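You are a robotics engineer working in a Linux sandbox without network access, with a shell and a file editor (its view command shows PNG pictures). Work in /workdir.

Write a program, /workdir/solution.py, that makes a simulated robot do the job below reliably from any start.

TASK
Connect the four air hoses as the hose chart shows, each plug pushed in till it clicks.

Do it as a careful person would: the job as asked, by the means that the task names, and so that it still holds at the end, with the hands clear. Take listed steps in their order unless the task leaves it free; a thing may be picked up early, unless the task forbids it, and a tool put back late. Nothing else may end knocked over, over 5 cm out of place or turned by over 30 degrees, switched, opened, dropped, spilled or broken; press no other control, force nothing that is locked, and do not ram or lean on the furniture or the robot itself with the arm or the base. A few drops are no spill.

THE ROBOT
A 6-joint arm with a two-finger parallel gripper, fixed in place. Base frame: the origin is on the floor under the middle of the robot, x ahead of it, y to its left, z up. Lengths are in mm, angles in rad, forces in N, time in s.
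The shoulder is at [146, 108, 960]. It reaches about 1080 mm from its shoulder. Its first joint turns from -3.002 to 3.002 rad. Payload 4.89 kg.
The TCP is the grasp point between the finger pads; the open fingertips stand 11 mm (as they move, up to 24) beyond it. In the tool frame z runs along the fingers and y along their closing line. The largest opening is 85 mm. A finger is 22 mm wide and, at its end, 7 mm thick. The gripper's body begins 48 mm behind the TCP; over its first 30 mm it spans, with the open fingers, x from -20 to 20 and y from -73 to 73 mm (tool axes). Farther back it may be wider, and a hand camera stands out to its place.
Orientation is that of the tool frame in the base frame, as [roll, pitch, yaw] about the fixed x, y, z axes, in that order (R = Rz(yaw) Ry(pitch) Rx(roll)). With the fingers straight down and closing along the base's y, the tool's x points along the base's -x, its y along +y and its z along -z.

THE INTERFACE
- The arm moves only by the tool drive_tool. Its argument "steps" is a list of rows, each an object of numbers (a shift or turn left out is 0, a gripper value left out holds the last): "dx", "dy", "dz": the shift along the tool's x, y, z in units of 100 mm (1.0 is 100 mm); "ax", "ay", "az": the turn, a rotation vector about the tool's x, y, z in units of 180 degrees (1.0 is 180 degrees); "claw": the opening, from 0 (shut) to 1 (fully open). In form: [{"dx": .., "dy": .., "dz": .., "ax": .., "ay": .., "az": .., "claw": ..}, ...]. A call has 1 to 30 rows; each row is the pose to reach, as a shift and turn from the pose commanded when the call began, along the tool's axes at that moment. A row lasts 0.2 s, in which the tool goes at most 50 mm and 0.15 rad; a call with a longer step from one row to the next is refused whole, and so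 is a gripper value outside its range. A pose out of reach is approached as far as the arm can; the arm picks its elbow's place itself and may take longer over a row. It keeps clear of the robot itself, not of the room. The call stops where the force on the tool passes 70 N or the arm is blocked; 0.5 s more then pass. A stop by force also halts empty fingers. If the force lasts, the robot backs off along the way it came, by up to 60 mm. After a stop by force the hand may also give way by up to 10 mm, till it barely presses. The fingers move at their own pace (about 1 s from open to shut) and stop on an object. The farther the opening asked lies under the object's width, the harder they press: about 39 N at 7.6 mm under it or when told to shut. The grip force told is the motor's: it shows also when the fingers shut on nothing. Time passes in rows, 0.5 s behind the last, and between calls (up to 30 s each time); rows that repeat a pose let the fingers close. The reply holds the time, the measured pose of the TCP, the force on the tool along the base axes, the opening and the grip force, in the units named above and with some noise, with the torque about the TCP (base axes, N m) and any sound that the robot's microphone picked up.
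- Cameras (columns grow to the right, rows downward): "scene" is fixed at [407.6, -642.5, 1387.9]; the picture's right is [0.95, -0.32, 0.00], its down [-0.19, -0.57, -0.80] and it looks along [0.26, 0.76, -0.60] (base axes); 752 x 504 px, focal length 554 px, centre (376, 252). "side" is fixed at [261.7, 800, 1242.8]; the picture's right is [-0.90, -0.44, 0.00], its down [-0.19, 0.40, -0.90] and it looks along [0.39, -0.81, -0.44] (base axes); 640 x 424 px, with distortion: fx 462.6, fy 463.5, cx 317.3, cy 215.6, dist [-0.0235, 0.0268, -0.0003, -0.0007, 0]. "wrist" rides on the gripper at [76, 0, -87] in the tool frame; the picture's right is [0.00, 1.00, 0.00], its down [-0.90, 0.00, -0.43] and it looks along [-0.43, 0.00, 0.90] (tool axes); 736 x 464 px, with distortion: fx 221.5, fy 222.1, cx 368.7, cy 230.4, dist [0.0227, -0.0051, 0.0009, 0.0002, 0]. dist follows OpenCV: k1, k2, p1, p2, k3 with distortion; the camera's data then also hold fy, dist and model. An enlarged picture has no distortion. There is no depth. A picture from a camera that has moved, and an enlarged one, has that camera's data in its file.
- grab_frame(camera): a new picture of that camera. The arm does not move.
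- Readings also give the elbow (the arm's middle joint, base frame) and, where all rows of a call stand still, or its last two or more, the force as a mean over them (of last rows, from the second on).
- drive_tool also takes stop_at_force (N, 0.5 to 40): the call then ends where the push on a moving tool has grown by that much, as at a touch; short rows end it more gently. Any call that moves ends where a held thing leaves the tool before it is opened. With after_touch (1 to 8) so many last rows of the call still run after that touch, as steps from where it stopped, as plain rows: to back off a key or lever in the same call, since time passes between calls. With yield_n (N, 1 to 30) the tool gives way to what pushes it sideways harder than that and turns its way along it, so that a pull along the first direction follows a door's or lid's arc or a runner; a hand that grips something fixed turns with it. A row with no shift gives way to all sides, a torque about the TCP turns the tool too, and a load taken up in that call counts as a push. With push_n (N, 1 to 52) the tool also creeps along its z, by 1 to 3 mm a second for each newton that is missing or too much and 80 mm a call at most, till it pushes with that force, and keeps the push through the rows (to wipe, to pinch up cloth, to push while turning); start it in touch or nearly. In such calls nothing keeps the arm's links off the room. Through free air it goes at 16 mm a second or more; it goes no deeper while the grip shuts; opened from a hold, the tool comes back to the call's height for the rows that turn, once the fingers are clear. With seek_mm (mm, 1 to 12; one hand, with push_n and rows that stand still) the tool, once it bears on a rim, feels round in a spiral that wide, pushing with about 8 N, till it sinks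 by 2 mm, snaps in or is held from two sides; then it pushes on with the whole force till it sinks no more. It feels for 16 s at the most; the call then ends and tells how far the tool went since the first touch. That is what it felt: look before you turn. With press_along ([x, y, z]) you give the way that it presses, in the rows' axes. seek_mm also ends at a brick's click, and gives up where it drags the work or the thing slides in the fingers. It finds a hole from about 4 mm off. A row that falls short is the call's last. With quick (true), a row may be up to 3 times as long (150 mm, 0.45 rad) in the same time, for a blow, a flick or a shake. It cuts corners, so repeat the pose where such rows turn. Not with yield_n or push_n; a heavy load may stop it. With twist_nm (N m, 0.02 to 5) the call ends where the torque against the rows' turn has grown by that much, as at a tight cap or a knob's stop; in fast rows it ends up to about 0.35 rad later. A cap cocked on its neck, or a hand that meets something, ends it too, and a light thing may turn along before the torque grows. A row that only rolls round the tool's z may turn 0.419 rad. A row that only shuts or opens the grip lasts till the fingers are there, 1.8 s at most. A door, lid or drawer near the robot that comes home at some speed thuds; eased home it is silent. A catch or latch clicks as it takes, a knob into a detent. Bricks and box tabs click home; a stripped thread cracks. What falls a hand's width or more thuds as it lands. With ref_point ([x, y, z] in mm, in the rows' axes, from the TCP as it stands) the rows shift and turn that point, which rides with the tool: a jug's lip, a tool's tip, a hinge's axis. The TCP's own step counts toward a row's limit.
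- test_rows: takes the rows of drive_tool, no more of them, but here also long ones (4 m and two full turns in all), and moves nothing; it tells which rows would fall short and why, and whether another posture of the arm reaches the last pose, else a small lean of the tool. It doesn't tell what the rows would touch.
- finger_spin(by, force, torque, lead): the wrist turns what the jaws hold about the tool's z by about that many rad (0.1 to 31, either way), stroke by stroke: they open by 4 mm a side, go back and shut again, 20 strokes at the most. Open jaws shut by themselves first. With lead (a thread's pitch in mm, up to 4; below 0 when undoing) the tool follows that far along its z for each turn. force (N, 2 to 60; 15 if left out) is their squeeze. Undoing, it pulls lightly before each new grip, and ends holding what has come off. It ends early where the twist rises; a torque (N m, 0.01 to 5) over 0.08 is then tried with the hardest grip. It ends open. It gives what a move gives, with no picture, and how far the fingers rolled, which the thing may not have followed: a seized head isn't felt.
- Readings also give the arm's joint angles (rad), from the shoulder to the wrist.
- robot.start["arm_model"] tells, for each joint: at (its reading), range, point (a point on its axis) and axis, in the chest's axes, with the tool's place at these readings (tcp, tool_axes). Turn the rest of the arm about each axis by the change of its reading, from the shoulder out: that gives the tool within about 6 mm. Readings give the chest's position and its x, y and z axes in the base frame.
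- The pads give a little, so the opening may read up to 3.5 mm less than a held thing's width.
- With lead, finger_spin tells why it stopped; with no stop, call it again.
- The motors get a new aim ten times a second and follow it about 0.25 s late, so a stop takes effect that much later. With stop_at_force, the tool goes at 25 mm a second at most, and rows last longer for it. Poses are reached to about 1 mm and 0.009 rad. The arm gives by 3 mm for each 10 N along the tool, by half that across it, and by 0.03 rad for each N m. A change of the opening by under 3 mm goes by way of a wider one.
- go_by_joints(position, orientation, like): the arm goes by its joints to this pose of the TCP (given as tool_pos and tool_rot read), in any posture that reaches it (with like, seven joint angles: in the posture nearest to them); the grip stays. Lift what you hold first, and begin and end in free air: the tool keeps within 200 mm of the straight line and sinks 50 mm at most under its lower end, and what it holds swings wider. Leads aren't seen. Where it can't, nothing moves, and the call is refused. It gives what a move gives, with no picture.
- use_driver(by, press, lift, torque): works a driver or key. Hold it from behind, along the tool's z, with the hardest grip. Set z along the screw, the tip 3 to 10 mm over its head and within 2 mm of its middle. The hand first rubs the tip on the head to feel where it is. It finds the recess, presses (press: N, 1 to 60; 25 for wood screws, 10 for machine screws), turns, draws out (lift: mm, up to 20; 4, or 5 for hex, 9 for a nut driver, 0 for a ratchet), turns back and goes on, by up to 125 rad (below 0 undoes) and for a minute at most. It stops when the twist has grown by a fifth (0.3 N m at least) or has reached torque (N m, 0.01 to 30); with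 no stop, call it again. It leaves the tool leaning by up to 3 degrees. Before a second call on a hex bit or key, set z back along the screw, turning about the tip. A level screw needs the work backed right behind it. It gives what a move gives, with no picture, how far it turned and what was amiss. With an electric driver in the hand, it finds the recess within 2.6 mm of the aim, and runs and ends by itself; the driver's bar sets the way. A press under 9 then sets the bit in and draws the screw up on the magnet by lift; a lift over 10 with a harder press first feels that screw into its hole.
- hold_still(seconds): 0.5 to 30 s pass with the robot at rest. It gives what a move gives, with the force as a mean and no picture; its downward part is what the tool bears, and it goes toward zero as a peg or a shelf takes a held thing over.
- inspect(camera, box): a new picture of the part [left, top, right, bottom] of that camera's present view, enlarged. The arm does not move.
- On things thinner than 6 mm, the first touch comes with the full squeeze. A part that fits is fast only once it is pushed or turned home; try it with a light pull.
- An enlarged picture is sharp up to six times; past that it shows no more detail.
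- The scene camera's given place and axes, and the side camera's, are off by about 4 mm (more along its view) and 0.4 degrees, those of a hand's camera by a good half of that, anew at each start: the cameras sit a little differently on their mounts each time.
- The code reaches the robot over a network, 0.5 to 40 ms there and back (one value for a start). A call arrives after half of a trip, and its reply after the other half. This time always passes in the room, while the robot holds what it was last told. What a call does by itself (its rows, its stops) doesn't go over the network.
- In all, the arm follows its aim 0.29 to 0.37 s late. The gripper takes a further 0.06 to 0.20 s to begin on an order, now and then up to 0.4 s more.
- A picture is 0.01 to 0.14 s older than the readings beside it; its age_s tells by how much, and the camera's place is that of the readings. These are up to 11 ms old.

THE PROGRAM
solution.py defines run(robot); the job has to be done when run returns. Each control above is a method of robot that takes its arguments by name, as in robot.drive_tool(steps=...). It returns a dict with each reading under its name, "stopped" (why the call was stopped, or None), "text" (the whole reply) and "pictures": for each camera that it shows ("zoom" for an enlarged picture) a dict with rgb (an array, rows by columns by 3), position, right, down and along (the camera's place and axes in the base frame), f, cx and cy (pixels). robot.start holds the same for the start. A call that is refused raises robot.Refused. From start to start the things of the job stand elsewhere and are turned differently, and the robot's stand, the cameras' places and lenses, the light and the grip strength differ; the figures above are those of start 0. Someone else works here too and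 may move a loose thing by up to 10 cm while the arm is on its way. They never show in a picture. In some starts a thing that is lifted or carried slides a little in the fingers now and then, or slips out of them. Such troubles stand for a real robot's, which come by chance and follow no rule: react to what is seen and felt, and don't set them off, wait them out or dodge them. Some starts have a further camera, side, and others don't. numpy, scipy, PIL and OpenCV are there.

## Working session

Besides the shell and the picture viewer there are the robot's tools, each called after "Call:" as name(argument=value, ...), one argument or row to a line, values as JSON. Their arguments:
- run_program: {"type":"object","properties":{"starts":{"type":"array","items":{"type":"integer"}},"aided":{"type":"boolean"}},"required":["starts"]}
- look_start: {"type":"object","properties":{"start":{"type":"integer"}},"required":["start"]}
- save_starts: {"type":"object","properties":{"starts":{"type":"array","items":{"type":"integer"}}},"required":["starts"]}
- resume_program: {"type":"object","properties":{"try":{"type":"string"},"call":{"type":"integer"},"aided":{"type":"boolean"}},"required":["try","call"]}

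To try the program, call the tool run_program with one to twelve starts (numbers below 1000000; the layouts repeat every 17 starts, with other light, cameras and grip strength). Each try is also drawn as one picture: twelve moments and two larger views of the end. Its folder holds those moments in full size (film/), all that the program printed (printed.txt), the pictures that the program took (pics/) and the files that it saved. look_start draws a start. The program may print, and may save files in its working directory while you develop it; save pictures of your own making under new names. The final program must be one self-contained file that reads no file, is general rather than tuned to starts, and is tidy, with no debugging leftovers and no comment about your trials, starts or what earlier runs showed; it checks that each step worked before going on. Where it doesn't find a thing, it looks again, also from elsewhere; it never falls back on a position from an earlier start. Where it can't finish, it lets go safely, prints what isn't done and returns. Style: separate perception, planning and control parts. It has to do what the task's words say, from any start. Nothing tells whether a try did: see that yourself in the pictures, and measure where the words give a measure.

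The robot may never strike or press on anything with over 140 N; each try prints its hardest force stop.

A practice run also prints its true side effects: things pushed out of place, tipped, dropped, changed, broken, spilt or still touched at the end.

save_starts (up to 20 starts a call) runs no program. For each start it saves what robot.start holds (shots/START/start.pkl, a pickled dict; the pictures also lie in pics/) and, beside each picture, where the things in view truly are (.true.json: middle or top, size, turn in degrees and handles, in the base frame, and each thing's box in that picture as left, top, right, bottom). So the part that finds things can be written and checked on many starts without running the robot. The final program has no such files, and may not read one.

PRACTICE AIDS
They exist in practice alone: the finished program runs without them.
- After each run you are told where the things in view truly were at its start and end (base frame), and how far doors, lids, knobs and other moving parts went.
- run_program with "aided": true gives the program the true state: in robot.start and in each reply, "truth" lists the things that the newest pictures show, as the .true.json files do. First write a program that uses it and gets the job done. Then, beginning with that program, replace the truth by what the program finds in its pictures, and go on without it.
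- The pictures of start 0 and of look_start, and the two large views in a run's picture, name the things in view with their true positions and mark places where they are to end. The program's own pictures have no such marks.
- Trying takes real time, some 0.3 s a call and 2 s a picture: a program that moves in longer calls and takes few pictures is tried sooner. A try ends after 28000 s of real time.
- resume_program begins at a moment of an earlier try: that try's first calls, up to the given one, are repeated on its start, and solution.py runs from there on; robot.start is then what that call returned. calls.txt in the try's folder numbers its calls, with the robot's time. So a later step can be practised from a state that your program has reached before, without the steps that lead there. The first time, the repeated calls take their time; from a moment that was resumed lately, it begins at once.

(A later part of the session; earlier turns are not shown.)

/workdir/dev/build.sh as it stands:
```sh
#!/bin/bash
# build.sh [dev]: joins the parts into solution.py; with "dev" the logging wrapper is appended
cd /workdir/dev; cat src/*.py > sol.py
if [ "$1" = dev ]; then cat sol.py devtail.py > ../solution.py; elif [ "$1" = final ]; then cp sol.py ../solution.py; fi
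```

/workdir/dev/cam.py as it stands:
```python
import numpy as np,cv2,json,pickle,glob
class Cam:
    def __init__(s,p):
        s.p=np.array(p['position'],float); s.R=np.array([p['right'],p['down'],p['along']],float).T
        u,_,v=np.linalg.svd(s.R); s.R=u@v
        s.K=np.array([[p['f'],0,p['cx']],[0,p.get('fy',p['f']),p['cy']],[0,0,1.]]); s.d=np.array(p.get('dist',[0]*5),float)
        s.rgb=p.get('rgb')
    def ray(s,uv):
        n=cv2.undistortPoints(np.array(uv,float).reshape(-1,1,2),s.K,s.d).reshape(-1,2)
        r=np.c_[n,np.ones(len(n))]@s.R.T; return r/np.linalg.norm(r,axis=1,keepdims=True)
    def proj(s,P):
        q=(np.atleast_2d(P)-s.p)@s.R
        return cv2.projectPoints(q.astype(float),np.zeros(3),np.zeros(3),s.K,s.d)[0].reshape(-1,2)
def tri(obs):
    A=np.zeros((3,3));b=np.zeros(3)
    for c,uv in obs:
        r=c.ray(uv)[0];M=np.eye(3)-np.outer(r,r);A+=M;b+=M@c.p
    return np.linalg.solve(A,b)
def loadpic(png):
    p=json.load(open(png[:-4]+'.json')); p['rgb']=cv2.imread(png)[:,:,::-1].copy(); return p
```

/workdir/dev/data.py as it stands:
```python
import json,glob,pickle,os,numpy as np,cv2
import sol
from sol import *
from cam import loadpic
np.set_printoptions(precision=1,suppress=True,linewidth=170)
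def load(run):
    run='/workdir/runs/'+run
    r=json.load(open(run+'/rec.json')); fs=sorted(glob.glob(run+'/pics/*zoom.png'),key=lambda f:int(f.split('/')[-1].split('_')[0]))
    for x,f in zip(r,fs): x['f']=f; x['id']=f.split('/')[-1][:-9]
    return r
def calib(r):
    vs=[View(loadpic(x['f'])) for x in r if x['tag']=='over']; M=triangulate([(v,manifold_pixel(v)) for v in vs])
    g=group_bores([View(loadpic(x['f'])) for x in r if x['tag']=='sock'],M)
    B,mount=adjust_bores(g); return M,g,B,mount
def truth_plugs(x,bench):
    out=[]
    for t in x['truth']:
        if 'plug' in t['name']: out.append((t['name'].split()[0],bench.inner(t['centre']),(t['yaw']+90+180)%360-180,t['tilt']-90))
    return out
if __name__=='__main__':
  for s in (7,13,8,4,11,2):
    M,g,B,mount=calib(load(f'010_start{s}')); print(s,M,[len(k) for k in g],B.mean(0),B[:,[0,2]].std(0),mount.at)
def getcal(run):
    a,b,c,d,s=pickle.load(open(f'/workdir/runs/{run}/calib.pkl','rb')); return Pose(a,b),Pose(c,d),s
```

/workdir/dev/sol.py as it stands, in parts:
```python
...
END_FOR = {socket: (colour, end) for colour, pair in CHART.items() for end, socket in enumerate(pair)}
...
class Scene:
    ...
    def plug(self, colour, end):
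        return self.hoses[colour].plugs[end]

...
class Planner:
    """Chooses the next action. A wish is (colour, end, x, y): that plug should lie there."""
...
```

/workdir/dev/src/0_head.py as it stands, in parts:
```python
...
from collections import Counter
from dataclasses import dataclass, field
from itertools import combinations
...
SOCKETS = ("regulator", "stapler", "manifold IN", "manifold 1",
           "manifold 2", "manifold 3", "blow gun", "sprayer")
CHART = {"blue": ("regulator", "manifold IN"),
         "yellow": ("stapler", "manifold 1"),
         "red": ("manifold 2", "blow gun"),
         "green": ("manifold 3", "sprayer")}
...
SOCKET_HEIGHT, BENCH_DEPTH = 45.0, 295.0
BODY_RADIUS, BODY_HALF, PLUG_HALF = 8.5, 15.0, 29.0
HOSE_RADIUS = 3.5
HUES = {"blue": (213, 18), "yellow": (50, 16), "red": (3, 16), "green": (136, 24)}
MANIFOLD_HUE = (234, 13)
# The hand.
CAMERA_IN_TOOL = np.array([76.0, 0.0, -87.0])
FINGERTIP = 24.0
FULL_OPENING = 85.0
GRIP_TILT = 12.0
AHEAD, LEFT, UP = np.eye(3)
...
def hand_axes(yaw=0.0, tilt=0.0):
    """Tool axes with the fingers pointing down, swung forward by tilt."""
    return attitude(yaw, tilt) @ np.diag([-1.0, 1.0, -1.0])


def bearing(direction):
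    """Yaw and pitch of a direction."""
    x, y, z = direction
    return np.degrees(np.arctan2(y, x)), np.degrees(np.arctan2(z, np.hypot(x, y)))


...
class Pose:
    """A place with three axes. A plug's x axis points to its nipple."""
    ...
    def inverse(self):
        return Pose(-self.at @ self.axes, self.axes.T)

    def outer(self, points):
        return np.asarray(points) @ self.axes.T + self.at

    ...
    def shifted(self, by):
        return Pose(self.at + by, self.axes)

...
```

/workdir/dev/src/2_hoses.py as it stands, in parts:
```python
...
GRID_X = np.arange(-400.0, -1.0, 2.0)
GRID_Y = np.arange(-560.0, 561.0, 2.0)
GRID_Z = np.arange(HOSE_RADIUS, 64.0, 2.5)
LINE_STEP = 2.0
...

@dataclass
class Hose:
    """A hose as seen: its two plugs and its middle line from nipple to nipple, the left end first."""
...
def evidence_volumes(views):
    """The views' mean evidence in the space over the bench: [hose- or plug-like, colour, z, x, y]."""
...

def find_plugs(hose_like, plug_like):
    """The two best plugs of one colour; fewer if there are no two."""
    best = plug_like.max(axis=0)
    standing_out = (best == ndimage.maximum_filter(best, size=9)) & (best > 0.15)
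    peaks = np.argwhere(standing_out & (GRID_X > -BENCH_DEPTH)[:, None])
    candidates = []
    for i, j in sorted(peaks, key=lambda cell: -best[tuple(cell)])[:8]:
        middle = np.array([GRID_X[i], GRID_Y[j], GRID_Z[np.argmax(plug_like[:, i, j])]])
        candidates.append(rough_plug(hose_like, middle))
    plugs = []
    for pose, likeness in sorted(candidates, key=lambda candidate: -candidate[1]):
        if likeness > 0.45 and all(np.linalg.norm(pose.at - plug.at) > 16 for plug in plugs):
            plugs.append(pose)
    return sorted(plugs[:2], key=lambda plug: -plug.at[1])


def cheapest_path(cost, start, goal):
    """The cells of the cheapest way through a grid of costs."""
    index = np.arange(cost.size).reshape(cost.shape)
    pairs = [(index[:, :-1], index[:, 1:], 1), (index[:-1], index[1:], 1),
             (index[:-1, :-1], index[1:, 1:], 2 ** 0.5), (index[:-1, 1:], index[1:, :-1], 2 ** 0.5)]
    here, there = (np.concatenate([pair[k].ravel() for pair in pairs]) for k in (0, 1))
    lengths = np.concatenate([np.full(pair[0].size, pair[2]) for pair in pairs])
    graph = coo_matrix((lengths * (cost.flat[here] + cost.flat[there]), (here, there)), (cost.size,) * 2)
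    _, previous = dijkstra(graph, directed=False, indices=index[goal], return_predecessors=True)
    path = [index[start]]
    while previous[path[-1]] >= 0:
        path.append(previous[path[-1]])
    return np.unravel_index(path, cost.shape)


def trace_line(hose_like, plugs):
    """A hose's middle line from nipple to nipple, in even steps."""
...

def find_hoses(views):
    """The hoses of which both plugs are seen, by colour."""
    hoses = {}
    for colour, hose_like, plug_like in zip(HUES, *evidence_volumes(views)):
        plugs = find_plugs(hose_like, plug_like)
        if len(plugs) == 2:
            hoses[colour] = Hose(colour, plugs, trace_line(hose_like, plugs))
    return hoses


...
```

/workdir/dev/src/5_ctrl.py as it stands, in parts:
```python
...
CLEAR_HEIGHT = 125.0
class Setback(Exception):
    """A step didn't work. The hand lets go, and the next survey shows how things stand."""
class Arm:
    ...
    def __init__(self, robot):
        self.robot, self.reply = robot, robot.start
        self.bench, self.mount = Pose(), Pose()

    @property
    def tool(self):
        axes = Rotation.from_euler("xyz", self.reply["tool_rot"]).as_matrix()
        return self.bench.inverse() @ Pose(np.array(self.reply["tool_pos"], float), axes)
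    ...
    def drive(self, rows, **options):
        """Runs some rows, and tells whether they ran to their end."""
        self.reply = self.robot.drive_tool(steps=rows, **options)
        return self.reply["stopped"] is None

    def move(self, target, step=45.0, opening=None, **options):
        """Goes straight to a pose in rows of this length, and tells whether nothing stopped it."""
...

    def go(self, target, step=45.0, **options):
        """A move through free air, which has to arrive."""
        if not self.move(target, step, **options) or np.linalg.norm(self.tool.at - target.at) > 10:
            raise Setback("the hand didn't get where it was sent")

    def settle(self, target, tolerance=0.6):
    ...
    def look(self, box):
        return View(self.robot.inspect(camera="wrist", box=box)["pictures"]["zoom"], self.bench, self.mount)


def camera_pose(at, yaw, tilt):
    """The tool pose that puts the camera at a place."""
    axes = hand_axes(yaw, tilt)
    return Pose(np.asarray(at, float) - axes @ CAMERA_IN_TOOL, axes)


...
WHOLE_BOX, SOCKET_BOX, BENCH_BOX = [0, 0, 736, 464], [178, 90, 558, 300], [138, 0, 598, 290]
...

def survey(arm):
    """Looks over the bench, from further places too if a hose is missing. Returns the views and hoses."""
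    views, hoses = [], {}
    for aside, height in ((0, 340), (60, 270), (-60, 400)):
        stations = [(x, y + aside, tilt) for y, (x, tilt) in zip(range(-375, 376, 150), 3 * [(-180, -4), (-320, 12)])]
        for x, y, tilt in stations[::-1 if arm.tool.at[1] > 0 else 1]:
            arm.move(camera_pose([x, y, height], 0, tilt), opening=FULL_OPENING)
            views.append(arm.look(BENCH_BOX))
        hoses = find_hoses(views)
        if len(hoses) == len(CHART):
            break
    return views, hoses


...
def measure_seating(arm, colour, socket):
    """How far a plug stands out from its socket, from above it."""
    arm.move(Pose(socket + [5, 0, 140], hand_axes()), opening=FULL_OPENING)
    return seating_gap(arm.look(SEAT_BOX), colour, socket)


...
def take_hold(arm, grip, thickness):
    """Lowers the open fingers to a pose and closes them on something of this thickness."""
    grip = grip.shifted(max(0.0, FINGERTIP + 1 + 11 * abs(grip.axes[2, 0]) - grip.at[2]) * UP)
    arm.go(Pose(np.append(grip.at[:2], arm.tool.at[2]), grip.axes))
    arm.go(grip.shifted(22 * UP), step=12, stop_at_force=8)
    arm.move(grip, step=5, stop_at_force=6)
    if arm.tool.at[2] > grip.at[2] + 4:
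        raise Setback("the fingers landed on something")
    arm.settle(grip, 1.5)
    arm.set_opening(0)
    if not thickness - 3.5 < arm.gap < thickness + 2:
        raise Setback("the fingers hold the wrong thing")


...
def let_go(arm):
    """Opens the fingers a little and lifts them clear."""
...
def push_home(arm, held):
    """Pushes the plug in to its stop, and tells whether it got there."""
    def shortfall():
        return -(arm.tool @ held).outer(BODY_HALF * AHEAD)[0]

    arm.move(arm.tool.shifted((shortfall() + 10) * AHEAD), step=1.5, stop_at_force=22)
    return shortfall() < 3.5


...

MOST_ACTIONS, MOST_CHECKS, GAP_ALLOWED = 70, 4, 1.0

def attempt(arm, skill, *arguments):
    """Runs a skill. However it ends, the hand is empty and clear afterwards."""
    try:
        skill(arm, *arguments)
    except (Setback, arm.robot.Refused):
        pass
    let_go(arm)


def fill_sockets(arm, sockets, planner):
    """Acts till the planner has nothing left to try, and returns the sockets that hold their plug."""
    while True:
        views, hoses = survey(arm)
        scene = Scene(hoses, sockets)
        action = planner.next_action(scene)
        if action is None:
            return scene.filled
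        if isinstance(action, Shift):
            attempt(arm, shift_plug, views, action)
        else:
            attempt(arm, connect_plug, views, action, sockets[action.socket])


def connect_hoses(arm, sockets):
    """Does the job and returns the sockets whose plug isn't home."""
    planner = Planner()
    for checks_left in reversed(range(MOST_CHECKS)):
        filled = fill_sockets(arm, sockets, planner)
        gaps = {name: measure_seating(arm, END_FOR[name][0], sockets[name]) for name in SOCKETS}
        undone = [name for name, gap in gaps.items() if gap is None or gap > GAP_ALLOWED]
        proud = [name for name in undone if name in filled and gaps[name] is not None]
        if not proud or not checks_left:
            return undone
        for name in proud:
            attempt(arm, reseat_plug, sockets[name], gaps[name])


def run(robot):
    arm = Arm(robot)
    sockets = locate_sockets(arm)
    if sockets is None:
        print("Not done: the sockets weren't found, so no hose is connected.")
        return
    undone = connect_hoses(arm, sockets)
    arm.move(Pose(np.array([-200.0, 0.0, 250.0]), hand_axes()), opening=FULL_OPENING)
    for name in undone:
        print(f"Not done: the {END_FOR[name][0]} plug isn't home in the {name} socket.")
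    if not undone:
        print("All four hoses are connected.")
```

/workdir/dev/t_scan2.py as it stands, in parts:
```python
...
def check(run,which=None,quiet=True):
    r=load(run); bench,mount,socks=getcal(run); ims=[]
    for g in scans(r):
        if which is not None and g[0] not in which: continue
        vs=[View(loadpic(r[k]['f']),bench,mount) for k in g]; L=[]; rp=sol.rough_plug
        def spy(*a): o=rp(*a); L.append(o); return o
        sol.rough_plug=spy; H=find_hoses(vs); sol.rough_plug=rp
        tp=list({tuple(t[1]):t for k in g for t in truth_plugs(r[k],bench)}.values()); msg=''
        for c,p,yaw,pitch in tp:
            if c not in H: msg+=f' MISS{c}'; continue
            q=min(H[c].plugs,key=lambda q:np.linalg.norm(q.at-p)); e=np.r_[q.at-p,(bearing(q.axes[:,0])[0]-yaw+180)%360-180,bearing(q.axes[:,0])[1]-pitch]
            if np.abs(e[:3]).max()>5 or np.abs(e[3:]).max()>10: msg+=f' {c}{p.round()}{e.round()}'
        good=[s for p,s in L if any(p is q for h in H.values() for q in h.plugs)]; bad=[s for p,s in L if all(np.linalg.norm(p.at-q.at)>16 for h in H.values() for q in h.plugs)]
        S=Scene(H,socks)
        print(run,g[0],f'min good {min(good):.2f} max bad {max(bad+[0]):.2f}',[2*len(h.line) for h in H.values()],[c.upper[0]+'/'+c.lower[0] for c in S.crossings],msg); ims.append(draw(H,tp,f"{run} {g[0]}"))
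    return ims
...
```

```bash
cd /workdir/dev && python - <<'E'
def sub(p,*pairs):
    s=open(p).read()
    for a,b in pairs:
        assert s.count(a)==1,(p,a,s.count(a))
        s=s.replace(a,b)
    open(p,'w').write(s)
sub('src/0_head.py',('HOSE_RADIUS = 3.5\n','HOSE_RADIUS, HOSE_LENGTH = 3.5, 498.0\n'))
s=open('src/2_hoses.py').read()
a=s.index('def find_plugs('); b=s.index('def cheapest_path(')
s=s[:a]+'''def find_plugs(hose_like, plug_like, seats):
    """The (pose, likeness) of what may be a plug of one colour, loose or at a seat; the best first."""
    best = plug_like.max(axis=0)
    standing_out = (best == ndimage.maximum_filter(best, size=9)) & (best > 0.15)
    peaks = np.argwhere(standing_out & ((GRID_X > -BENCH_DEPTH) & (GRID_X < -10))[:, None])
    middles = [np.array([GRID_X[i], GRID_Y[j], GRID_Z[np.argmax(plug_like[:, i, j])]])
               for i, j in sorted(peaks, key=lambda cell: -best[tuple(cell)])[:8]]
    plugs = []
    for pose, likeness in sorted((rough_plug(hose_like, at) for at in middles + seats), key=lambda plug: -plug[1]):
        if likeness > 0.4 and all(np.linalg.norm(pose.at - better.at) > 16 for better, _ in plugs):
            plugs.append((pose, likeness))
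    return plugs


'''+s[b:]
a=s.index('def find_hoses('); b=s.index('@dataclass\nclass Crossing')
s=s[:a]+'''def join_plugs(colour, hose_like, plugs):
    """The hose between the likeliest two plugs that are a hose's length apart along it, or None.

    A hose that touches itself is traced too short; then two very likely plugs will do.
    """
    for pair in combinations(plugs[:4], 2):
        ends = sorted((pose for pose, _ in pair), key=lambda pose: -pose.at[1])
        line = trace_line(hose_like, ends)
        if abs(len(line) * LINE_STEP - HOSE_LENGTH) < 30 or all(likeness > 0.62 for _, likeness in pair):
            return Hose(colour, ends, line)
    return None


def find_hoses(views, sockets):
    """The hoses of which both plugs are seen, by colour."""
    hoses = {}
    for colour, hose_like, plug_like in zip(HUES, *evidence_volumes(views)):
        hose_like[:, -1] = 0  # the fittings from here on have colours of their own
        seats = [sockets[name] - (BODY_HALF + 2) * AHEAD for name in CHART[colour]]
        hose = join_plugs(colour, hose_like, find_plugs(hose_like, plug_like, seats))
        if hose:
            hoses[colour] = hose
    return hoses


'''+s[b:]
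open('src/2_hoses.py','w').write(s)

sub('src/5_ctrl.py',
('''        self.bench, self.mount = Pose(), Pose()

    @property
    def tool''','''        self.bench, self.mount = Pose(), Pose()
        self.clicked = False

    @property
    def tool'''),
('''        self.reply = self.robot.drive_tool(steps=rows, **options)
''','''        self.reply = self.robot.drive_tool(steps=rows, **options)
        self.clicked |= any(word in str(self.reply.get("heard")) for word in ("snap", "click"))
'''),
('''    def go(self, target, step=45.0, **options):
        """A move through free air, which has to arrive."""
        if not self.move(target, step, **options) or np.linalg.norm(self.tool.at - target.at) > 10:
            raise Setback("the hand didn't get where it was sent")
''','''    def is_near(self, target):
        miss = self.tool.inverse() @ target
        return np.linalg.norm(miss.at) < 10 and Rotation.from_matrix(miss.axes).magnitude() < 0.15

    def go(self, target, step=45.0, **options):
        """A move through free air, which has to arrive."""
        if not self.move(target, step, **options) or not self.is_near(target):
            raise Setback("the hand didn't get where it was sent")

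    def travel(self, target):
        """Takes the empty, open hand to a pose high over the bench, by the joints if a straight move fails."""
        self.move(target, opening=FULL_OPENING)
        if not self.is_near(target) and self.tool.at[2] > CLEAR_HEIGHT + 100:
            goal = self.bench @ target
            with suppress(self.robot.Refused):
                self.reply = self.robot.go_by_joints(
                    position=goal.at.tolist(), orientation=Rotation.from_matrix(goal.axes).as_euler("xyz").tolist())
'''),
('''def camera_pose(at, yaw, tilt):
    """The tool pose that puts the camera at a place."""
    axes = hand_axes(yaw, tilt)
    return Pose(np.asarray(at, float) - axes @ CAMERA_IN_TOOL, axes)
''','''def survey_pose(camera_at):
    """The tool pose that puts the camera at a place, with the socket row just clear of the fingers."""
    to_row = SOCKET_HEIGHT * UP - camera_at * [1, 0, 1]
    axes = hand_axes(0, bearing(to_row)[1] - CAMERA_PITCH - 6)
    return Pose(camera_at - axes @ CAMERA_IN_TOOL, axes)
'''),
('''def survey(arm):''','''def survey(arm, sockets):'''),
('''        stations = [(x, y + aside, tilt) for y, (x, tilt) in zip(range(-375, 376, 150), 3 * [(-180, -4), (-320, 12)])]
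        for x, y, tilt in stations[::-1 if arm.tool.at[1] > 0 else 1]:
            arm.move(camera_pose([x, y, height], 0, tilt), opening=FULL_OPENING)
            views.append(arm.look(BENCH_BOX))
        hoses = find_hoses(views)
''','''        stations = np.array([(x, y + aside, height) for x, y in zip(3 * [-180.0, -320.0], range(-375, 376, 150))])
        for station in stations[::-1 if arm.tool.at[1] > 0 else 1]:
            arm.travel(survey_pose(station))
            views.append(arm.look(BENCH_BOX))
        hoses = find_hoses(views, sockets)
'''),
('''    arm.move(Pose(socket + [5, 0, 140], hand_axes()), opening=FULL_OPENING)
''','''    arm.travel(Pose(socket + [5, 0, 140], hand_axes()))
'''),
('''    """Pushes the plug in to its stop, and tells whether it got there."""
    def shortfall():
        return -(arm.tool @ held).outer(BODY_HALF * AHEAD)[0]

    arm.move(arm.tool.shifted((shortfall() + 10) * AHEAD), step=1.5, stop_at_force=22)
    return shortfall() < 3.5
''','''    """Pushes the plug in till it clicks, harder if need be, and tells whether it clicked or is at its stop."""
    def shortfall():
        return -(arm.tool @ held).outer(BODY_HALF * AHEAD)[0]

    for force in (22, 32):
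        arm.move(arm.tool.shifted((shortfall() + 10) * AHEAD), step=1.5, stop_at_force=force)
        if arm.clicked:
            return True
    return shortfall() < 3.5
'''),
('''    grip = grip.shifted(max(0.0, FINGERTIP''','''    arm.clicked = False
    grip = grip.shifted(max(0.0, FINGERTIP'''),
('MOST_ACTIONS, MOST_CHECKS, GAP_ALLOWED = 70, 4, 1.0','MOST_CHECKS = 4\nGAP_TO_PUSH, GAP_ALLOWED = 1.0, 2.0'),
('''    try:
        skill(arm, *arguments)
    except (Setback, arm.robot.Refused):
        pass
    let_go(arm)
''','''    with suppress(Setback, arm.robot.Refused):
        skill(arm, *arguments)
    let_go(arm)
'''),
('views, hoses = survey(arm)','views, hoses = survey(arm, sockets)'),
('''    planner = Planner()
    for checks_left in reversed(range(MOST_CHECKS)):
        filled = fill_sockets(arm, sockets, planner)
        gaps = {name: measure_seating(arm, END_FOR[name][0], sockets[name]) for name in SOCKETS}
        undone = [name for name, gap in gaps.items() if gap is None or gap > GAP_ALLOWED]
        proud = [name for name in undone if name in filled and gaps[name] is not None]
        if not proud or not checks_left:
            return undone
        for name in proud:
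            attempt(arm, reseat_plug, sockets[name], gaps[name])
''','''    planner, pushed_again = Planner(), set()
    for checks_left in reversed(range(MOST_CHECKS)):
        filled = fill_sockets(arm, sockets, planner)
        gaps = {name: measure_seating(arm, END_FOR[name][0], sockets[name]) for name in SOCKETS}
        undone = [name for name, gap in gaps.items() if gap is None or gap > GAP_ALLOWED]
        proud = [name for name, gap in gaps.items() if name in filled and gap is not None
                 and gap > (GAP_ALLOWED if name in pushed_again else GAP_TO_PUSH)]
        if not checks_left or not (undone or proud):
            return undone
        for name in proud:
            attempt(arm, reseat_plug, sockets[name], gaps[name])
            pushed_again.add(name)
'''),
('''    arm.move(Pose(np.array([-200.0, 0.0, 250.0]), hand_axes()), opening=FULL_OPENING)
''','''    arm.travel(Pose(np.array([-200.0, 0.0, 250.0]), hand_axes()))
'''))
sub('src/0_head.py',('from dataclasses','from contextlib import suppress\nfrom dataclasses'),('CAMERA_IN_TOOL = np.array([76.0, 0.0, -87.0])\n','CAMERA_IN_TOOL = np.array([76.0, 0.0, -87.0])\nCAMERA_PITCH = -64.5  # with the fingers straight down\n'))
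sub('t_scan2.py',('H=find_hoses(vs)','H=find_hoses(vs,socks)'))
E
./build.sh dev; python t_scan2.py 011_start6:276,269,283,443,135 "011_start13:[3,-1,-4,-5]" "011_start11:[1,2,3,4,-1,-3,-4,-6]"; python -c "
from data import *
for x in (-180,-320):
  for h in (340,270,400):
    p=survey_pose(np.array([x,0.,h])); print(x,h,p.at,np.array(bearing(p.axes[:,2])))"
```

```text
011_start6 135 min good 0.68 max bad 0.49 [498, 496, 498, 498] [] 
011_start6 269 min good 0.69 max bad 0.53 [496, 496, 494, 496] [] 
011_start6 276 min good 0.64 max bad 0.50 [494, 496, 496, 500] [] 
011_start6 283 min good 0.65 max bad 0.51 [496, 494, 498, 498] [] 
011_start6 443 min good 0.68 max bad 0.46 [494, 496, 496, 494] [] 
011_start13 31 min good 0.75 max bad 0.53 [496, 498, 498, 496] ['y/r'] 
011_start13 546 min good 0.69 max bad 0.47 [496, 496, 496, 494] ['b/y'] 
011_start13 560 min good 0.62 max bad 0.49 [496, 496, 496, 496] ['b/y'] 
011_start13 579 min good 0.70 max bad 0.48 [496, 494, 496, 498] ['b/y'] 
011_start11 16 min good 0.74 max bad 0.51 [498, 498, 500, 490] ['r/y', 'y/r'] 
011_start11 23 min good 0.70 max bad 0.47 [498, 498, 498, 496] ['y/r'] 
011_start11 30 min good 0.71 max bad 0.47 [498, 498, 498, 494] ['y/r'] 
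011_start11 36 min good 0.75 max bad 0.46 [498, 500, 500, 488] ['y/r'] 
011_start11 257 min good 0.59 max bad 0.45 [494, 494, 496, 496] ['b/y'] 
011_start11 269 min good 0.68 max bad 0.47 [494, 494, 496, 494] ['b/y'] 
011_start11 277 min good 0.59 max bad 0.44 [494, 494, 494, 496] ['b/y'] 
011_start11 289 min good 0.67 max bad 0.44 [494, 494, 494, 494] ['b/y'] 
-180 340 [-104.2    0.   252.9] [180.  -89.9]
-180 270 [-93.7   0.  193.2] [  0.  -82.8]
-180 400 [-111.2    0.   307.2] [180.  -85.4]
-320 340 [-223.2    0.   277. ] [  0.  -74.2]
-320 270 [-215.7    0.   220.3] [  0.  -66.6]
-320 400 [-229.4    0.   328.4] [  0.  -79.5]
```

Call:
run_program(
  starts=[17,20,23,24,27,33],
  aided=true,
)

```text
start 17: the program ran to its end; ended at 1091 s after 647 calls; force stops 0; side effects: none; picture: runs/012_start17/film.png
truly, at the start (base frame, mm): blue air hose middle [500.0, 274.0, 744.0]; blue hose plug middle [570.0, 382.0, 748.0], turned -61.0 degrees; blue hose plug middle [629.0, 277.0, 748.0], turned -61.0 degrees; yellow air hose middle [552.0, 86.0, 746.0]; yellow hose plug middle [674.0, 84.0, 748.0], turned -120.0 degrees; yellow hose plug middle [637.0, -8.0, 749.0], turned -111.0 degrees; red air hose middle [571.0, -29.0, 744.0]; red hose plug middle [687.0, 23.0, 748.0], turned -94.0 degrees; red hose plug middle [683.0, -97.0, 748.0], turned -94.0 degrees; green air hose middle [493.0, -182.0, 744.0]; green hose plug middle [613.0, -136.0, 748.0], turned -97.0 degrees; green hose plug middle [599.0, -255.0, 748.0], turned -97.0 degrees
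truly, at the end (base frame, mm): blue air hose middle [646.0, 248.0, 771.0]; blue hose plug middle [748.0, 365.0, 785.0], turned -89.0 degrees; blue hose plug middle [748.0, 131.0, 785.0], turned -91.0 degrees; yellow air hose middle [639.0, 164.0, 766.0]; yellow hose plug middle [748.0, 250.0, 785.0], turned -90.0 degrees; yellow hose plug middle [748.0, 80.0, 785.0], turned -90.0 degrees; red air hose middle [638.0, -55.0, 767.0]; red hose plug middle [748.0, 30.0, 785.0], turned -90.0 degrees; red hose plug middle [748.0, -140.0, 785.0], turned -90.0 degrees; green air hose middle [646.0, -137.0, 772.0]; green hose plug middle [748.0, -20.0, 785.0], turned -89.0 degrees; green hose plug middle [748.0, -254.0, 785.0], turned -91.0 degrees
All four hoses are connected.
y116 b385 b265 g-372 g-265 r-40 [0]* [2]* yh225 yh284 yh331 yh163 r-240 [3]* yh135 y135 [4]~* r-135 [1]* r-135 r-135 [7]* [5]* [6]* | 0.0 -0.4 -0.2 0.0 -0.2 -0.5 -0.8 -0.8 t=908

start 20: the program ran to its end; ended at 1296 s after 781 calls; force stops 0; side effects: none; picture: runs/012_start20/film.png
truly, at the start (base frame, mm): blue air hose middle [538.0, 379.0, 744.0]; blue hose plug middle [663.0, 411.0, 748.0], turned -104.0 degrees; blue hose plug middle [635.0, 294.0, 748.0], turned -104.0 degrees; yellow air hose middle [605.0, 135.0, 746.0]; yellow hose plug middle [725.0, 141.0, 748.0], turned -120.0 degrees; yellow hose plug middle [691.0, 31.0, 749.0], turned -116.0 degrees; red air hose middle [597.0, 26.0, 746.0]; red hose plug middle [717.0, 85.0, 748.0], turned -90.0 degrees; red hose plug middle [703.0, -28.0, 750.0], turned -84.0 degrees; green air hose middle [539.0, -89.0, 747.0]; green hose plug middle [665.0, -101.0, 749.0], turned -124.0 degrees; green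 hose plug middle [605.0, -198.0, 748.0], turned -119.0 degrees
truly, at the end (base frame, mm): blue air hose middle [696.0, 297.0, 772.0]; blue hose plug middle [798.0, 415.0, 785.0], turned -89.0 degrees; blue hose plug middle [798.0, 180.0, 785.0], turned -90.0 degrees; yellow air hose middle [689.0, 215.0, 767.0]; yellow hose plug middle [798.0, 300.0, 785.0], turned -90.0 degrees; yellow hose plug middle [798.0, 130.0, 785.0], turned -90.0 degrees; red air hose middle [689.0, -5.0, 767.0]; red hose plug middle [798.0, 80.0, 785.0], turned -90.0 degrees; red hose plug middle [798.0, -90.0, 785.0], turned -90.0 degrees; green air hose middle [696.0, -87.0, 772.0]; green hose plug middle [798.0, 30.0, 785.0], turned -90.0 degrees; green hose plug middle [798.0, -204.0, 785.0], turned -91.0 degrees
All four hoses are connected.
r-257 b213 y96 y33 g-387 g-314 b385 b265 r-40 yh135!tfhtwt yh40!tfhtwt r-40 yh135 [3]* y135 y135 [4]* y135 r-135 r-135 r-135 r-135 r-135 r-135 [0]* [2]* [1]* [7]* [5]* [6]* | -1.3 -1.1 -1.2 -0.7 -0.7 -1.3 -0.7 -1.2 t=1044

start 23: the program ran to its end; ended at 731 s after 449 calls; force stops 0; side effects: none; picture: runs/012_start23/film.png
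truly, at the start (base frame, mm): blue air hose middle [605.0, 479.0, 744.0]; blue hose plug middle [715.0, 544.0, 748.0], turned -87.0 degrees; blue hose plug middle [722.0, 425.0, 748.0], turned -87.0 degrees; yellow air hose middle [636.0, 280.0, 744.0]; yellow hose plug middle [750.0, 340.0, 748.0], turned -90.0 degrees; yellow hose plug middle [750.0, 220.0, 748.0], turned -90.0 degrees; red air hose middle [637.0, 114.0, 744.0]; red hose plug middle [762.0, 147.0, 748.0], turned -103.0 degrees; red hose plug middle [735.0, 30.0, 748.0], turned -103.0 degrees; green air hose middle [644.0, -115.0, 744.0]; green hose plug middle [751.0, -43.0, 748.0], turned -84.0 degrees; green hose plug middle [764.0, -162.0, 748.0], turned -84.0 degrees
truly, at the end (base frame, mm): blue air hose middle [746.0, 398.0, 772.0]; blue hose plug middle [848.0, 515.0, 785.0], turned -89.0 degrees; blue hose plug middle [848.0, 280.0, 785.0], turned -91.0 degrees; yellow air hose middle [739.0, 315.0, 767.0]; yellow hose plug middle [848.0, 400.0, 785.0], turned -90.0 degrees; yellow hose plug middle [848.0, 230.0, 785.0], turned -90.0 degrees; red air hose middle [738.0, 95.0, 768.0]; red hose plug middle [848.0, 180.0, 785.0], turned -90.0 degrees; red hose plug middle [848.0, 10.0, 785.0], turned -90.0 degrees; green air hose middle [746.0, 12.0, 772.0]; green hose plug middle [848.0, 129.0, 785.0], turned -88.0 degrees; green hose plug middle [848.0, -105.0, 785.0], turned -90.0 degrees
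All four hoses are connected.
b385 b265 y40 g-265 [3]* y135 [4]~* r-135 r-135 [0]* [2]* [1]* [7]* [5]~* [6]* | -0.2 -0.2 -0.2 -0.5 -0.3 -0.5 -0.7 -1.1 t=617

start 24: the program ran to its end; ended at 1370 s after 886 calls; force stops 0; side effects: none; picture: runs/012_start24/film.png
truly, at the start (base frame, mm): blue air hose middle [601.0, 335.0, 744.0]; blue hose plug middle [729.0, 321.0, 748.0], turned -124.0 degrees; blue hose plug middle [662.0, 221.0, 748.0], turned -124.0 degrees; yellow air hose middle [608.0, 16.0, 749.0]; yellow hose plug middle [677.0, 129.0, 749.0], turned -57.0 degrees; yellow hose plug middle [741.0, 9.0, 749.0], turned -68.0 degrees; red air hose middle [598.0, 18.0, 744.0]; red hose plug middle [719.0, 71.0, 748.0], turned -92.0 degrees; red hose plug middle [704.0, -43.0, 748.0], turned -89.0 degrees; green air hose middle [589.0, -137.0, 744.0]; green hose plug middle [710.0, -92.0, 748.0], turned -98.0 degrees; green hose plug middle [694.0, -211.0, 748.0], turned -98.0 degrees
truly, at the end (base frame, mm): blue air hose middle [696.0, 298.0, 772.0]; blue hose plug middle [798.0, 415.0, 785.0], turned -89.0 degrees; blue hose plug middle [798.0, 180.0, 785.0], turned -90.0 degrees; yellow air hose middle [689.0, 215.0, 767.0]; yellow hose plug middle [798.0, 300.0, 785.0], turned -90.0 degrees; yellow hose plug middle [798.0, 130.0, 785.0], turned -90.0 degrees; red air hose middle [688.0, -5.0, 769.0]; red hose plug middle [798.0, 80.0, 785.0], turned -90.0 degrees; red hose plug middle [798.0, -90.0, 785.0], turned -90.0 degrees; green air hose middle [666.0, -165.0, 756.0]; green hose plug middle [756.0, -81.0, 749.0], turned -77.0 degrees; green hose plug middle [798.0, -205.0, 785.0], turned -90.0 degrees
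Not done: the green plug isn't home in the manifold 3 socket.
b295 b205 y84 y25 b384 b265 y160 y40 g-378 g-265 [3]* y135 [4]* r-135 r-135 r-135 r-135 r-135 r-135 r-135 [0]* [2]* [1]* [7]* gh-255!tfhtwt gh-255!tfhtwt gh-255!tfhtwt gh-255!tfhtwt gh-255 gh-255!tfhtwt [6]* | -0.9 -0.4 -0.8 -0.3 -0.3 None -0.3 -0.4 | -0.9 -0.5 -0.8 -0.1 -0.3 None -0.3 -0.3 | -1.8 -0.9 -0.6 -0.3 -0.7 None -0.3 -0.3 | -1.1 -0.7 -0.8 -0.4 -0.3 None 0.1 -0.1 t=1121

start 27: the program ran to its end; ended at 1198 s after 728 calls; force stops 0; side effects: none; picture: runs/012_start27/film.png
truly, at the start (base frame, mm): blue air hose middle [504.0, 491.0, 744.0]; blue hose plug middle [613.0, 559.0, 748.0], turned -86.0 degrees; blue hose plug middle [622.0, 439.0, 748.0], turned -86.0 degrees; yellow air hose middle [564.0, 301.0, 744.0]; yellow hose plug middle [669.0, 376.0, 748.0], turned -83.0 degrees; yellow hose plug middle [685.0, 257.0, 748.0], turned -83.0 degrees; red air hose middle [551.0, 160.0, 744.0]; red hose plug middle [666.0, 219.0, 748.0], turned -91.0 degrees; red hose plug middle [665.0, 99.0, 748.0], turned -91.0 degrees; green air hose middle [515.0, -52.0, 744.0]; green hose plug middle [637.0, -12.0, 748.0], turned -99.0 degrees; green hose plug middle [617.0, -130.0, 748.0], turned -99.0 degrees
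truly, at the end (base frame, mm): blue air hose middle [646.0, 398.0, 772.0]; blue hose plug middle [748.0, 515.0, 785.0], turned -90.0 degrees; blue hose plug middle [748.0, 280.0, 785.0], turned -90.0 degrees; yellow air hose middle [639.0, 316.0, 767.0]; yellow hose plug middle [748.0, 400.0, 785.0], turned -90.0 degrees; yellow hose plug middle [748.0, 230.0, 785.0], turned -90.0 degrees; red air hose middle [607.0, 146.0, 756.0]; red hose plug middle [748.0, 180.0, 785.0], turned -90.0 degrees; red hose plug middle [682.0, 51.0, 749.0], turned -109.0 degrees; green air hose middle [616.0, -64.0, 756.0]; green hose plug middle [704.0, 22.0, 749.0], turned -77.0 degrees; green hose plug middle [748.0, -105.0, 785.0], turned -90.0 degrees
Not done: the green plug isn't home in the manifold 3 socket.
Not done: the red plug isn't home in the blow gun socket.
b265 r-160 rh-40 g-385 g-265 [3]* y135 [4]* r-135 [0]* [2]* [1]* [7]* gh-255 gh-255 r-135 gh-255 r-135 gh-255 r-135 gh-255 r-135 gh-255 rh-135 | -0.2 0.0 -0.1 0.2 0.1 None None 0.1 | -0.3 0.1 0.0 0.2 0.2 None None 0.5 | -0.0 -0.3 -0.2 0.1 0.1 None None 0.3 | -0.2 0.2 0.0 0.1 0.0 None None 0.2 t=1003

start 33: the program ran to its end; ended at 928 s after 580 calls; force stops 0; side effects: none; picture: runs/012_start33/film.png
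truly, at the start (base frame, mm): blue air hose middle [578.0, 495.0, 744.0]; blue hose plug middle [660.0, 594.0, 748.0], turned -67.0 degrees; blue hose plug middle [707.0, 484.0, 748.0], turned -67.0 degrees; yellow air hose middle [593.0, 280.0, 744.0]; yellow hose plug middle [681.0, 385.0, 748.0], turned -65.0 degrees; yellow hose plug middle [715.0, 268.0, 748.0], turned -65.0 degrees; red air hose middle [621.0, 189.0, 748.0]; red hose plug middle [744.0, 228.0, 750.0], turned -100.0 degrees; red hose plug middle [723.0, 110.0, 748.0], turned -99.0 degrees; green air hose middle [511.0, -21.0, 742.0]; green hose plug middle [607.0, 66.0, 748.0], turned -76.0 degrees; green hose plug middle [637.0, -51.0, 748.0], turned -75.0 degrees
truly, at the end (base frame, mm): blue air hose middle [696.0, 448.0, 773.0]; blue hose plug middle [798.0, 565.0, 785.0], turned -90.0 degrees; blue hose plug middle [798.0, 330.0, 785.0], turned -90.0 degrees; yellow air hose middle [689.0, 365.0, 768.0]; yellow hose plug middle [798.0, 450.0, 785.0], turned -90.0 degrees; yellow hose plug middle [798.0, 280.0, 785.0], turned -90.0 degrees; red air hose middle [689.0, 145.0, 766.0]; red hose plug middle [798.0, 230.0, 785.0], turned -90.0 degrees; red hose plug middle [798.0, 60.0, 785.0], turned -90.0 degrees; green air hose middle [696.0, 63.0, 772.0]; green hose plug middle [798.0, 180.0, 785.0], turned -90.0 degrees; green hose plug middle [798.0, -55.0, 785.0], turned -91.0 degrees
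All four hoses are connected.
g-370 g-270 r-208 b385 b265 y40 [3]* y135 [4]* r-135 r-135 r-135 r-135 r-135 r-135 [0]* [2]* [1]* [7]* [5]* [6]* | -1.3 -0.6 -0.8 -0.5 -0.8 -1.2 -1.0 -1.3 t=777
```

```bash
cd /workdir/runs && for s in 24 27; do echo == $s; grep -E "^SCENE|^SHIFT|^CONNECT|SETBACK" 012_start$s/log.txt | awk '/manifold 1/{f=1} f' | head -44 | cut -c1-170; done
```

```text
== 24
CONNECT yellow [-114.    40.     8.5] manifold 1 45
SCENE 88 b[(-112,384,8),(-114,264,8)]y[(-94,176,8),(-15,25,45)]r[(-92,-34,8),(-108,-148,8)]g[(-112,-266,8),(-113,-377,8)] []
SHIFT yellow [-94.  176.    8.5] behind 0.0 to [-85.  135.    8.5] 30
SCENE 95 b[(-112,384,8),(-114,264,8)]y[(-77,147,8),(-15,25,45)]r[(-92,-34,11),(-108,-148,8)]g[(-112,-266,8),(-113,-377,8)] []
CONNECT red [-92.  -34.   11.3] manifold 2 45
SCENE 103 b[(-110,384,8),(-114,264,8)]y[(-77,147,8),(-15,25,45)]r[(-15,-25,45),(-89,-169,8)]g[(-112,-266,8),(-113,-377,8)] ['r/y', 'r/y']
SHIFT red [ -89.9 -169.3    8.5] behind 0.0 to [ -85.  -135.     8.5] 30
SCENE 110 b[(-112,384,8),(-114,264,8)]y[(-75,147,8),(-15,25,45)]r[(-15,-25,45),(-77,-151,8)]g[(-112,-266,8),(-113,-377,8)] ['r/y', 'r/y']
SHIFT red [ -77.9 -151.4    8.5] behind 0.0 to [ -85.  -135.     8.5] 30
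SCENE 117 b[(-112,384,8),(-114,264,8)]y[(-75,147,8),(-15,25,45)]r[(-15,-25,45),(-77,-151,8)]g[(-112,-266,8),(-113,-377,8)] ['r/y', 'r/y']
SHIFT red [ -77.9 -151.4    8.5] behind 0.0 to [ -85.  -135.     8.5] 30
SCENE 124 b[(-110,384,8),(-114,264,8)]y[(-74,148,8),(-15,25,45)]r[(-15,-25,45),(-76,-152,8)]g[(-112,-266,8),(-113,-377,8)] ['r/y', 'r/y']
SHIFT red [ -76.  -152.     8.5] behind 0.0 to [ -85.  -135.     8.5] 30
SCENE 131 b[(-112,384,8),(-114,264,8)]y[(-74,148,8),(-15,25,45)]r[(-15,-25,45),(-76,-152,8)]g[(-112,-266,8),(-113,-377,8)] ['r/y', 'r/y']
SHIFT red [ -76.  -152.     8.5] behind 0.0 to [ -85.  -135.     8.5] 30
SCENE 138 b[(-112,384,8),(-114,264,8)]y[(-72,148,8),(-15,25,45)]r[(-15,-25,45),(-77,-153,8)]g[(-112,-266,8),(-113,-377,8)] ['r/y', 'r/y']
SHIFT red [ -77.9 -153.4    8.5] behind 0.0 to [ -85.  -135.     8.5] 30
SCENE 145 b[(-112,384,8),(-114,264,8)]y[(-72,148,8),(-15,25,45)]r[(-15,-25,45),(-77,-152,8)]g[(-112,-266,8),(-113,-377,8)] ['r/y', 'r/y']
SHIFT red [ -77.8 -152.9    8.5] behind 0.0 to [ -85.  -135.     8.5] 30
SCENE 152 b[(-110,384,8),(-114,264,8)]y[(-72,148,8),(-15,25,45)]r[(-15,-25,45),(-76,-152,8)]g[(-112,-266,8),(-113,-377,8)] ['r/y', 'r/y']
CONNECT blue [-110.   384.     8.5] regulator 45
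SCENE 160 b[(-15,309,45),(-68,191,8)]y[(-72,148,8),(-15,25,45)]r[(-15,-25,45),(-76,-152,8)]g[(-112,-266,8),(-112,-378,8)] ['r/y', 'r/y']
CONNECT blue [-68.  191.6   8.5] manifold IN 45
SCENE 168 b[(-15,310,45),(-15,75,45)]y[(-72,148,8),(-15,25,45)]r[(-15,-25,45),(-75,-151,8)]g[(-112,-266,8),(-112,-378,8)] ['b/y', 'r/y', 'r/y']
CONNECT yellow [-72.  148.    8.5] stapler 45
SCENE 176 b[(-15,310,45),(-15,75,45)]y[(-15,195,45),(-15,25,45)]r[(-15,-25,45),(-76,-152,8)]g[(-112,-266,8),(-114,-378,8)] ['b/y']
CONNECT green [-114.  -378.     8.5] sprayer 45
SCENE 184 b[(-15,310,45),(-15,75,45)]y[(-15,195,45),(-15,25,45)]r[(-15,-25,45),(-75,-151,8)]g[(-62,-193,8),(-15,-310,45)] ['b/y']
SHIFT green [ -62.  -193.7    8.5] behind 42.0 to [ -85.  -255.     8.5] 36
  SETBACK the fingers hold the wrong thing
SCENE 191 b[(-15,310,45),(-15,75,45)]y[(-15,195,45),(-15,25,45)]r[(-15,-25,45),(-75,-151,8)]g[(-62,-192,8),(-15,-310,45)] ['b/y']
SHIFT green [ -62.  -192.     8.5] behind 42.0 to [ -85.  -255.     8.5] 36
  SETBACK the fingers hold the wrong thing
SCENE 198 b[(-15,310,45),(-15,74,45)]y[(-15,195,45),(-15,25,45)]r[(-15,-25,45),(-75,-151,8)]g[(-62,-192,11),(-15,-310,45)] ['b/y']
SHIFT green [ -62. -192.   11.] behind 42.0 to [ -85.  -255.     8.5] 36
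  SETBACK the fingers hold the wrong thing
SCENE 205 b[(-15,310,45),(-15,75,45)]y[(-15,195,45),(-15,25,45)]r[(-15,-25,45),(-76,-152,8)]g[(-62,-192,8),(-15,-310,45)] ['b/y']
SHIFT green [ -62.  -192.     8.5] behind 42.0 to [ -85.  -255.     8.5] 42
  SETBACK the fingers hold the wrong thing
SCENE 212 b[(-15,310,45),(-15,75,45)]y[(-15,195,45),(-15,25,45)]r[(-15,-25,45),(-75,-151,8)]g[(-61,-192,8),(-15,-310,45)] ['b/y']
SHIFT green [ -62.  -192.4    8.5] behind 42.0 to [ -85.  -255.     8.5] 36
SCENE 219 b[(-15,310,45),(-15,75,45)]y[(-15,195,45),(-15,25,45)]r[(-15,-25,45),(-76,-152,8)]g[(-54,-186,8),(-15,-310,45)] []
SHIFT green [ -54.  -186.     8.5] behind 42.0 to [ -85.  -255.     8.5] 45
  SETBACK the fingers hold the wrong thing
== 27
CONNECT yellow [-76.   51.7   8.5] manifold 1 45
SCENE 53 b[(-148,354,8),(-113,265,8)]y[(-85,179,8),(-15,25,45)]r[(-116,-40,8),(-112,-160,8)]g[(-114,-264,11),(-116,-386,11)] []
SHIFT yellow [-85.8 179.2   8.5] behind 0.0 to [-85.  135.    8.5] 30
SCENE 60 b[(-148,354,8),(-113,265,8)]y[(-74,146,8),(-15,25,45)]r[(-116,-40,8),(-112,-160,8)]g[(-114,-264,11),(-115,-385,10)] []
CONNECT red [-116.   -40.     8.5] manifold 2 45
SCENE 68 b[(-148,354,8),(-113,265,8)]y[(-74,146,8),(-15,25,45)]r[(-15,-25,45),(-100,-180,8)]g[(-114,-264,11),(-116,-386,11)] []
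SHIFT red [-100.  -180.     8.5] behind 0.0 to [ -85.  -135.     8.5] 30
SCENE 75 b[(-148,354,8),(-113,265,8)]y[(-74,146,8),(-15,25,45)]r[(-15,-25,45),(-75,-149,8)]g[(-114,-264,11),(-115,-385,10)] []
CONNECT blue [-148.   354.     8.5] regulator 45
SCENE 83 b[(-15,310,45),(-67,196,8)]y[(-74,146,8),(-15,25,45)]r[(-15,-25,45),(-75,-149,8)]g[(-114,-264,11),(-116,-386,11)] []
CONNECT blue [-68.  196.3   8.5] manifold IN 45
SCENE 91 b[(-15,310,45),(-15,75,45)]y[(-74,146,8),(-15,25,45)]r[(-15,-25,45),(-75,-149,8)]g[(-114,-264,11),(-115,-385,10)] ['b/y']
CONNECT yellow [-74.  146.4   8.5] stapler 45
SCENE 99 b[(-15,310,45),(-15,75,45)]y[(-15,195,45),(-15,25,45)]r[(-15,-25,45),(-75,-149,8)]g[(-114,-264,11),(-115,-385,10)] ['b/y']
CONNECT green [-116.  -385.9   10.7] sprayer 45
SCENE 107 b[(-15,310,45),(-15,75,45)]y[(-15,195,45),(-15,25,45)]r[(-15,-25,45),(-75,-149,8)]g[(-70,-189,11),(-14,-310,46)] ['b/y']
SHIFT green [ -70.1 -189.6   11.3] behind 42.0 to [ -85.  -255.     8.5] 36
SCENE 114 b[(-15,310,45),(-15,75,45)]y[(-15,195,45),(-15,25,45)]r[(-15,-25,45),(-75,-149,8)]g[(-52,-184,11),(-15,-310,45)] ['b/y']
SHIFT green [ -52. -184.   11.] behind 42.0 to [ -85.  -255.     8.5] 45
SCENE 121 b[(-15,310,45),(-15,75,45)]y[(-15,195,45),(-15,25,45)]r[(-15,-25,45),(-75,-149,8)]g[(-54,-184,11),(-15,-310,45)] ['b/y']
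SHIFT red [ -75.9 -149.4    8.5] behind 0.0 to [ -85.  -135.     8.5] 30
SCENE 128 b[(-15,310,45),(-15,75,45)]y[(-15,195,45),(-15,25,45)]r[(-15,-25,45),(-77,-146,8)]g[(-54,-183,11),(-14,-310,46)] ['b/y']
SHIFT green [ -54.  -183.6   11. ] behind 42.0 to [ -85.  -255.     8.5] 42
SCENE 135 b[(-15,310,45),(-15,75,45)]y[(-15,195,45),(-15,25,45)]r[(-15,-25,45),(-76,-146,8)]g[(-52,-184,11),(-15,-310,45)] ['b/y']
SHIFT red [ -76.  -146.     8.5] behind 0.0 to [ -85.  -135.     8.5] 30
SCENE 142 b[(-15,310,45),(-15,75,45)]y[(-15,195,45),(-15,25,45)]r[(-15,-25,45),(-78,-146,8)]g[(-52,-184,11),(-15,-310,45)] ['b/y']
SHIFT green [ -52. -184.   11.] behind 42.0 to [ -85.  -255.     8.5] 42
SCENE 149 b[(-15,310,45),(-15,75,45)]y[(-15,195,45),(-15,25,45)]r[(-15,-25,45),(-78,-146,8)]g[(-55,-180,10),(-15,-310,45)] ['b/y']
SHIFT red [ -78.  -146.     8.5] behind 0.0 to [ -85.  -135.     8.5] 30
SCENE 156 b[(-15,310,45),(-15,75,45)]y[(-15,195,45),(-15,25,45)]r[(-15,-25,45),(-76,-146,8)]g[(-55,-180,10),(-14,-310,46)] ['b/y']
SHIFT green [ -55.9 -180.5   10.7] behind 42.0 to [ -85.  -255.     8.5] 45
SCENE 163 b[(-15,310,45),(-15,75,45)]y[(-15,195,45),(-15,25,45)]r[(-15,-25,45),(-76,-146,8)]g[(-55,-184,11),(-14,-310,46)] ['b/y']
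SHIFT red [ -76.  -146.     8.5] behind 0.0 to [ -85.  -135.     8.5] 30
SCENE 170 b[(-15,310,45),(-15,75,45)]y[(-15,195,45),(-15,25,45)]r[(-15,-25,45),(-76,-148,8)]g[(-55,-184,11),(-15,-310,45)] ['b/y']
SHIFT green [ -56.  -184.4   11. ] behind 42.0 to [ -85.  -255.     8.5] 45
SCENE 177 b[(-15,310,45),(-15,75,45)]y[(-15,195,45),(-15,25,45)]r[(-15,-25,45),(-76,-148,8)]g[(-57,-182,10),(-15,-310,45)] ['b/y']
SHIFT red [ -76.  -148.     8.5] behind 42.0 to [ -85.  -135.     8.5] 36
SCENE 184 b[(-15,310,45),(-15,75,45)]y[(-15,195,45),(-15,25,45)]r[(-15,-25,45),(-77,-155,8)]g[(-57,-182,10),(-15,-310,45)] ['b/y']
SCENE 198 b[(-15,310,45),(-15,75,45)]y[(-15,195,45),(-15,25,45)]r[(-15,-25,45),(-77,-155,8)]g[(-57,-182,10),(-14,-310,46)] ['b/y']
SCENE 212 b[(-15,310,45),(-15,75,45)]y[(-15,195,45),(-15,25,45)]r[(-15,-25,45),(-77,-155,8)]g[(-57,-182,10),(-15,-310,45)] ['b/y']
SCENE 226 b[(-15,310,45),(-15,75,45)]y[(-15,195,45),(-15,25,45)]r[(-15,-25,45),(-79,-155,8)]g[(-57,-182,10),(-15,-310,45)] ['b/y']
```

```bash
cd /workdir/dev && cat > pick.py <<'E'
from data import *
import sys
ims=[]
for a in sys.argv[2:]:
    run,_,w=a.partition(':'); r=load(run)
    for k in eval(w+','):
        im=cv2.imread(r[k]['f']); im=cv2.resize(im,(588,370),interpolation=cv2.INTER_AREA); cv2.putText(im,f'{run} {k}',(5,18),0,0.6,(255,255,255),2); ims.append(im)
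n=int(sys.argv[1])
while len(ims)%n: ims.append(ims[0]*0)
cv2.imwrite('s.jpg',np.vstack([np.hstack(ims[k:k+n]) for k in range(0,len(ims),n)]))
E
python - <<'E'
from data import *
for s in (24,27):
    r=load(f'012_start{s}'); print(''.join(x['tag'][0].upper() if x['tag']=='hand' else x['tag'][0] for x in r)); print([k for k,x in enumerate(r) if x['tag']=='hand'],[k for k,x in enumerate(r) if x['tag']=='hover'])
E
```

```text
oosssssssssssssshsssssshsssssshsssssshsssssshsssssshsssssshsssssshsssssshsssssshsssssshHsssssshsssssshHsssssshsssssshsssssshsssssshsssssshsssssshsssssshsssssshHsssssshHsssssshHsssssshHsssssshsssssshsssssshsssssshsssssshsssssshsssssshHssssssffffffffssssssffffffffssssssffffffffssssssffffffff
[87, 102, 159, 167, 175, 183, 233] [16, 23, 30, 37, 44, 51, 58, 65, 72, 79, 86, 94, 101, 109, 116, 123, 130, 137, 144, 151, 158, 166, 174, 182, 190, 197, 204, 211, 218, 225, 232]
oosssssssssssssshsssssshsssssshsssssshsssssshsssssshHsssssshsssssshHsssssshsssssshHsssssshHsssssshHsssssshHsssssshsssssshsssssshsssssshsssssshsssssshsssssshsssssshsssssshsssssshsssssshssssssffffffffssssssffffffffssssssffffffffssssssffffffff
[52, 67, 82, 90, 98, 106] [16, 23, 30, 37, 44, 51, 59, 66, 74, 81, 89, 97, 105, 113, 120, 127, 134, 141, 148, 155, 162, 169, 176, 183]
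```

```bash
cd /workdir/dev && python pick.py 3 012_start24:188,190,235 012_start27:111,113,120
```

```text
(no output)
```

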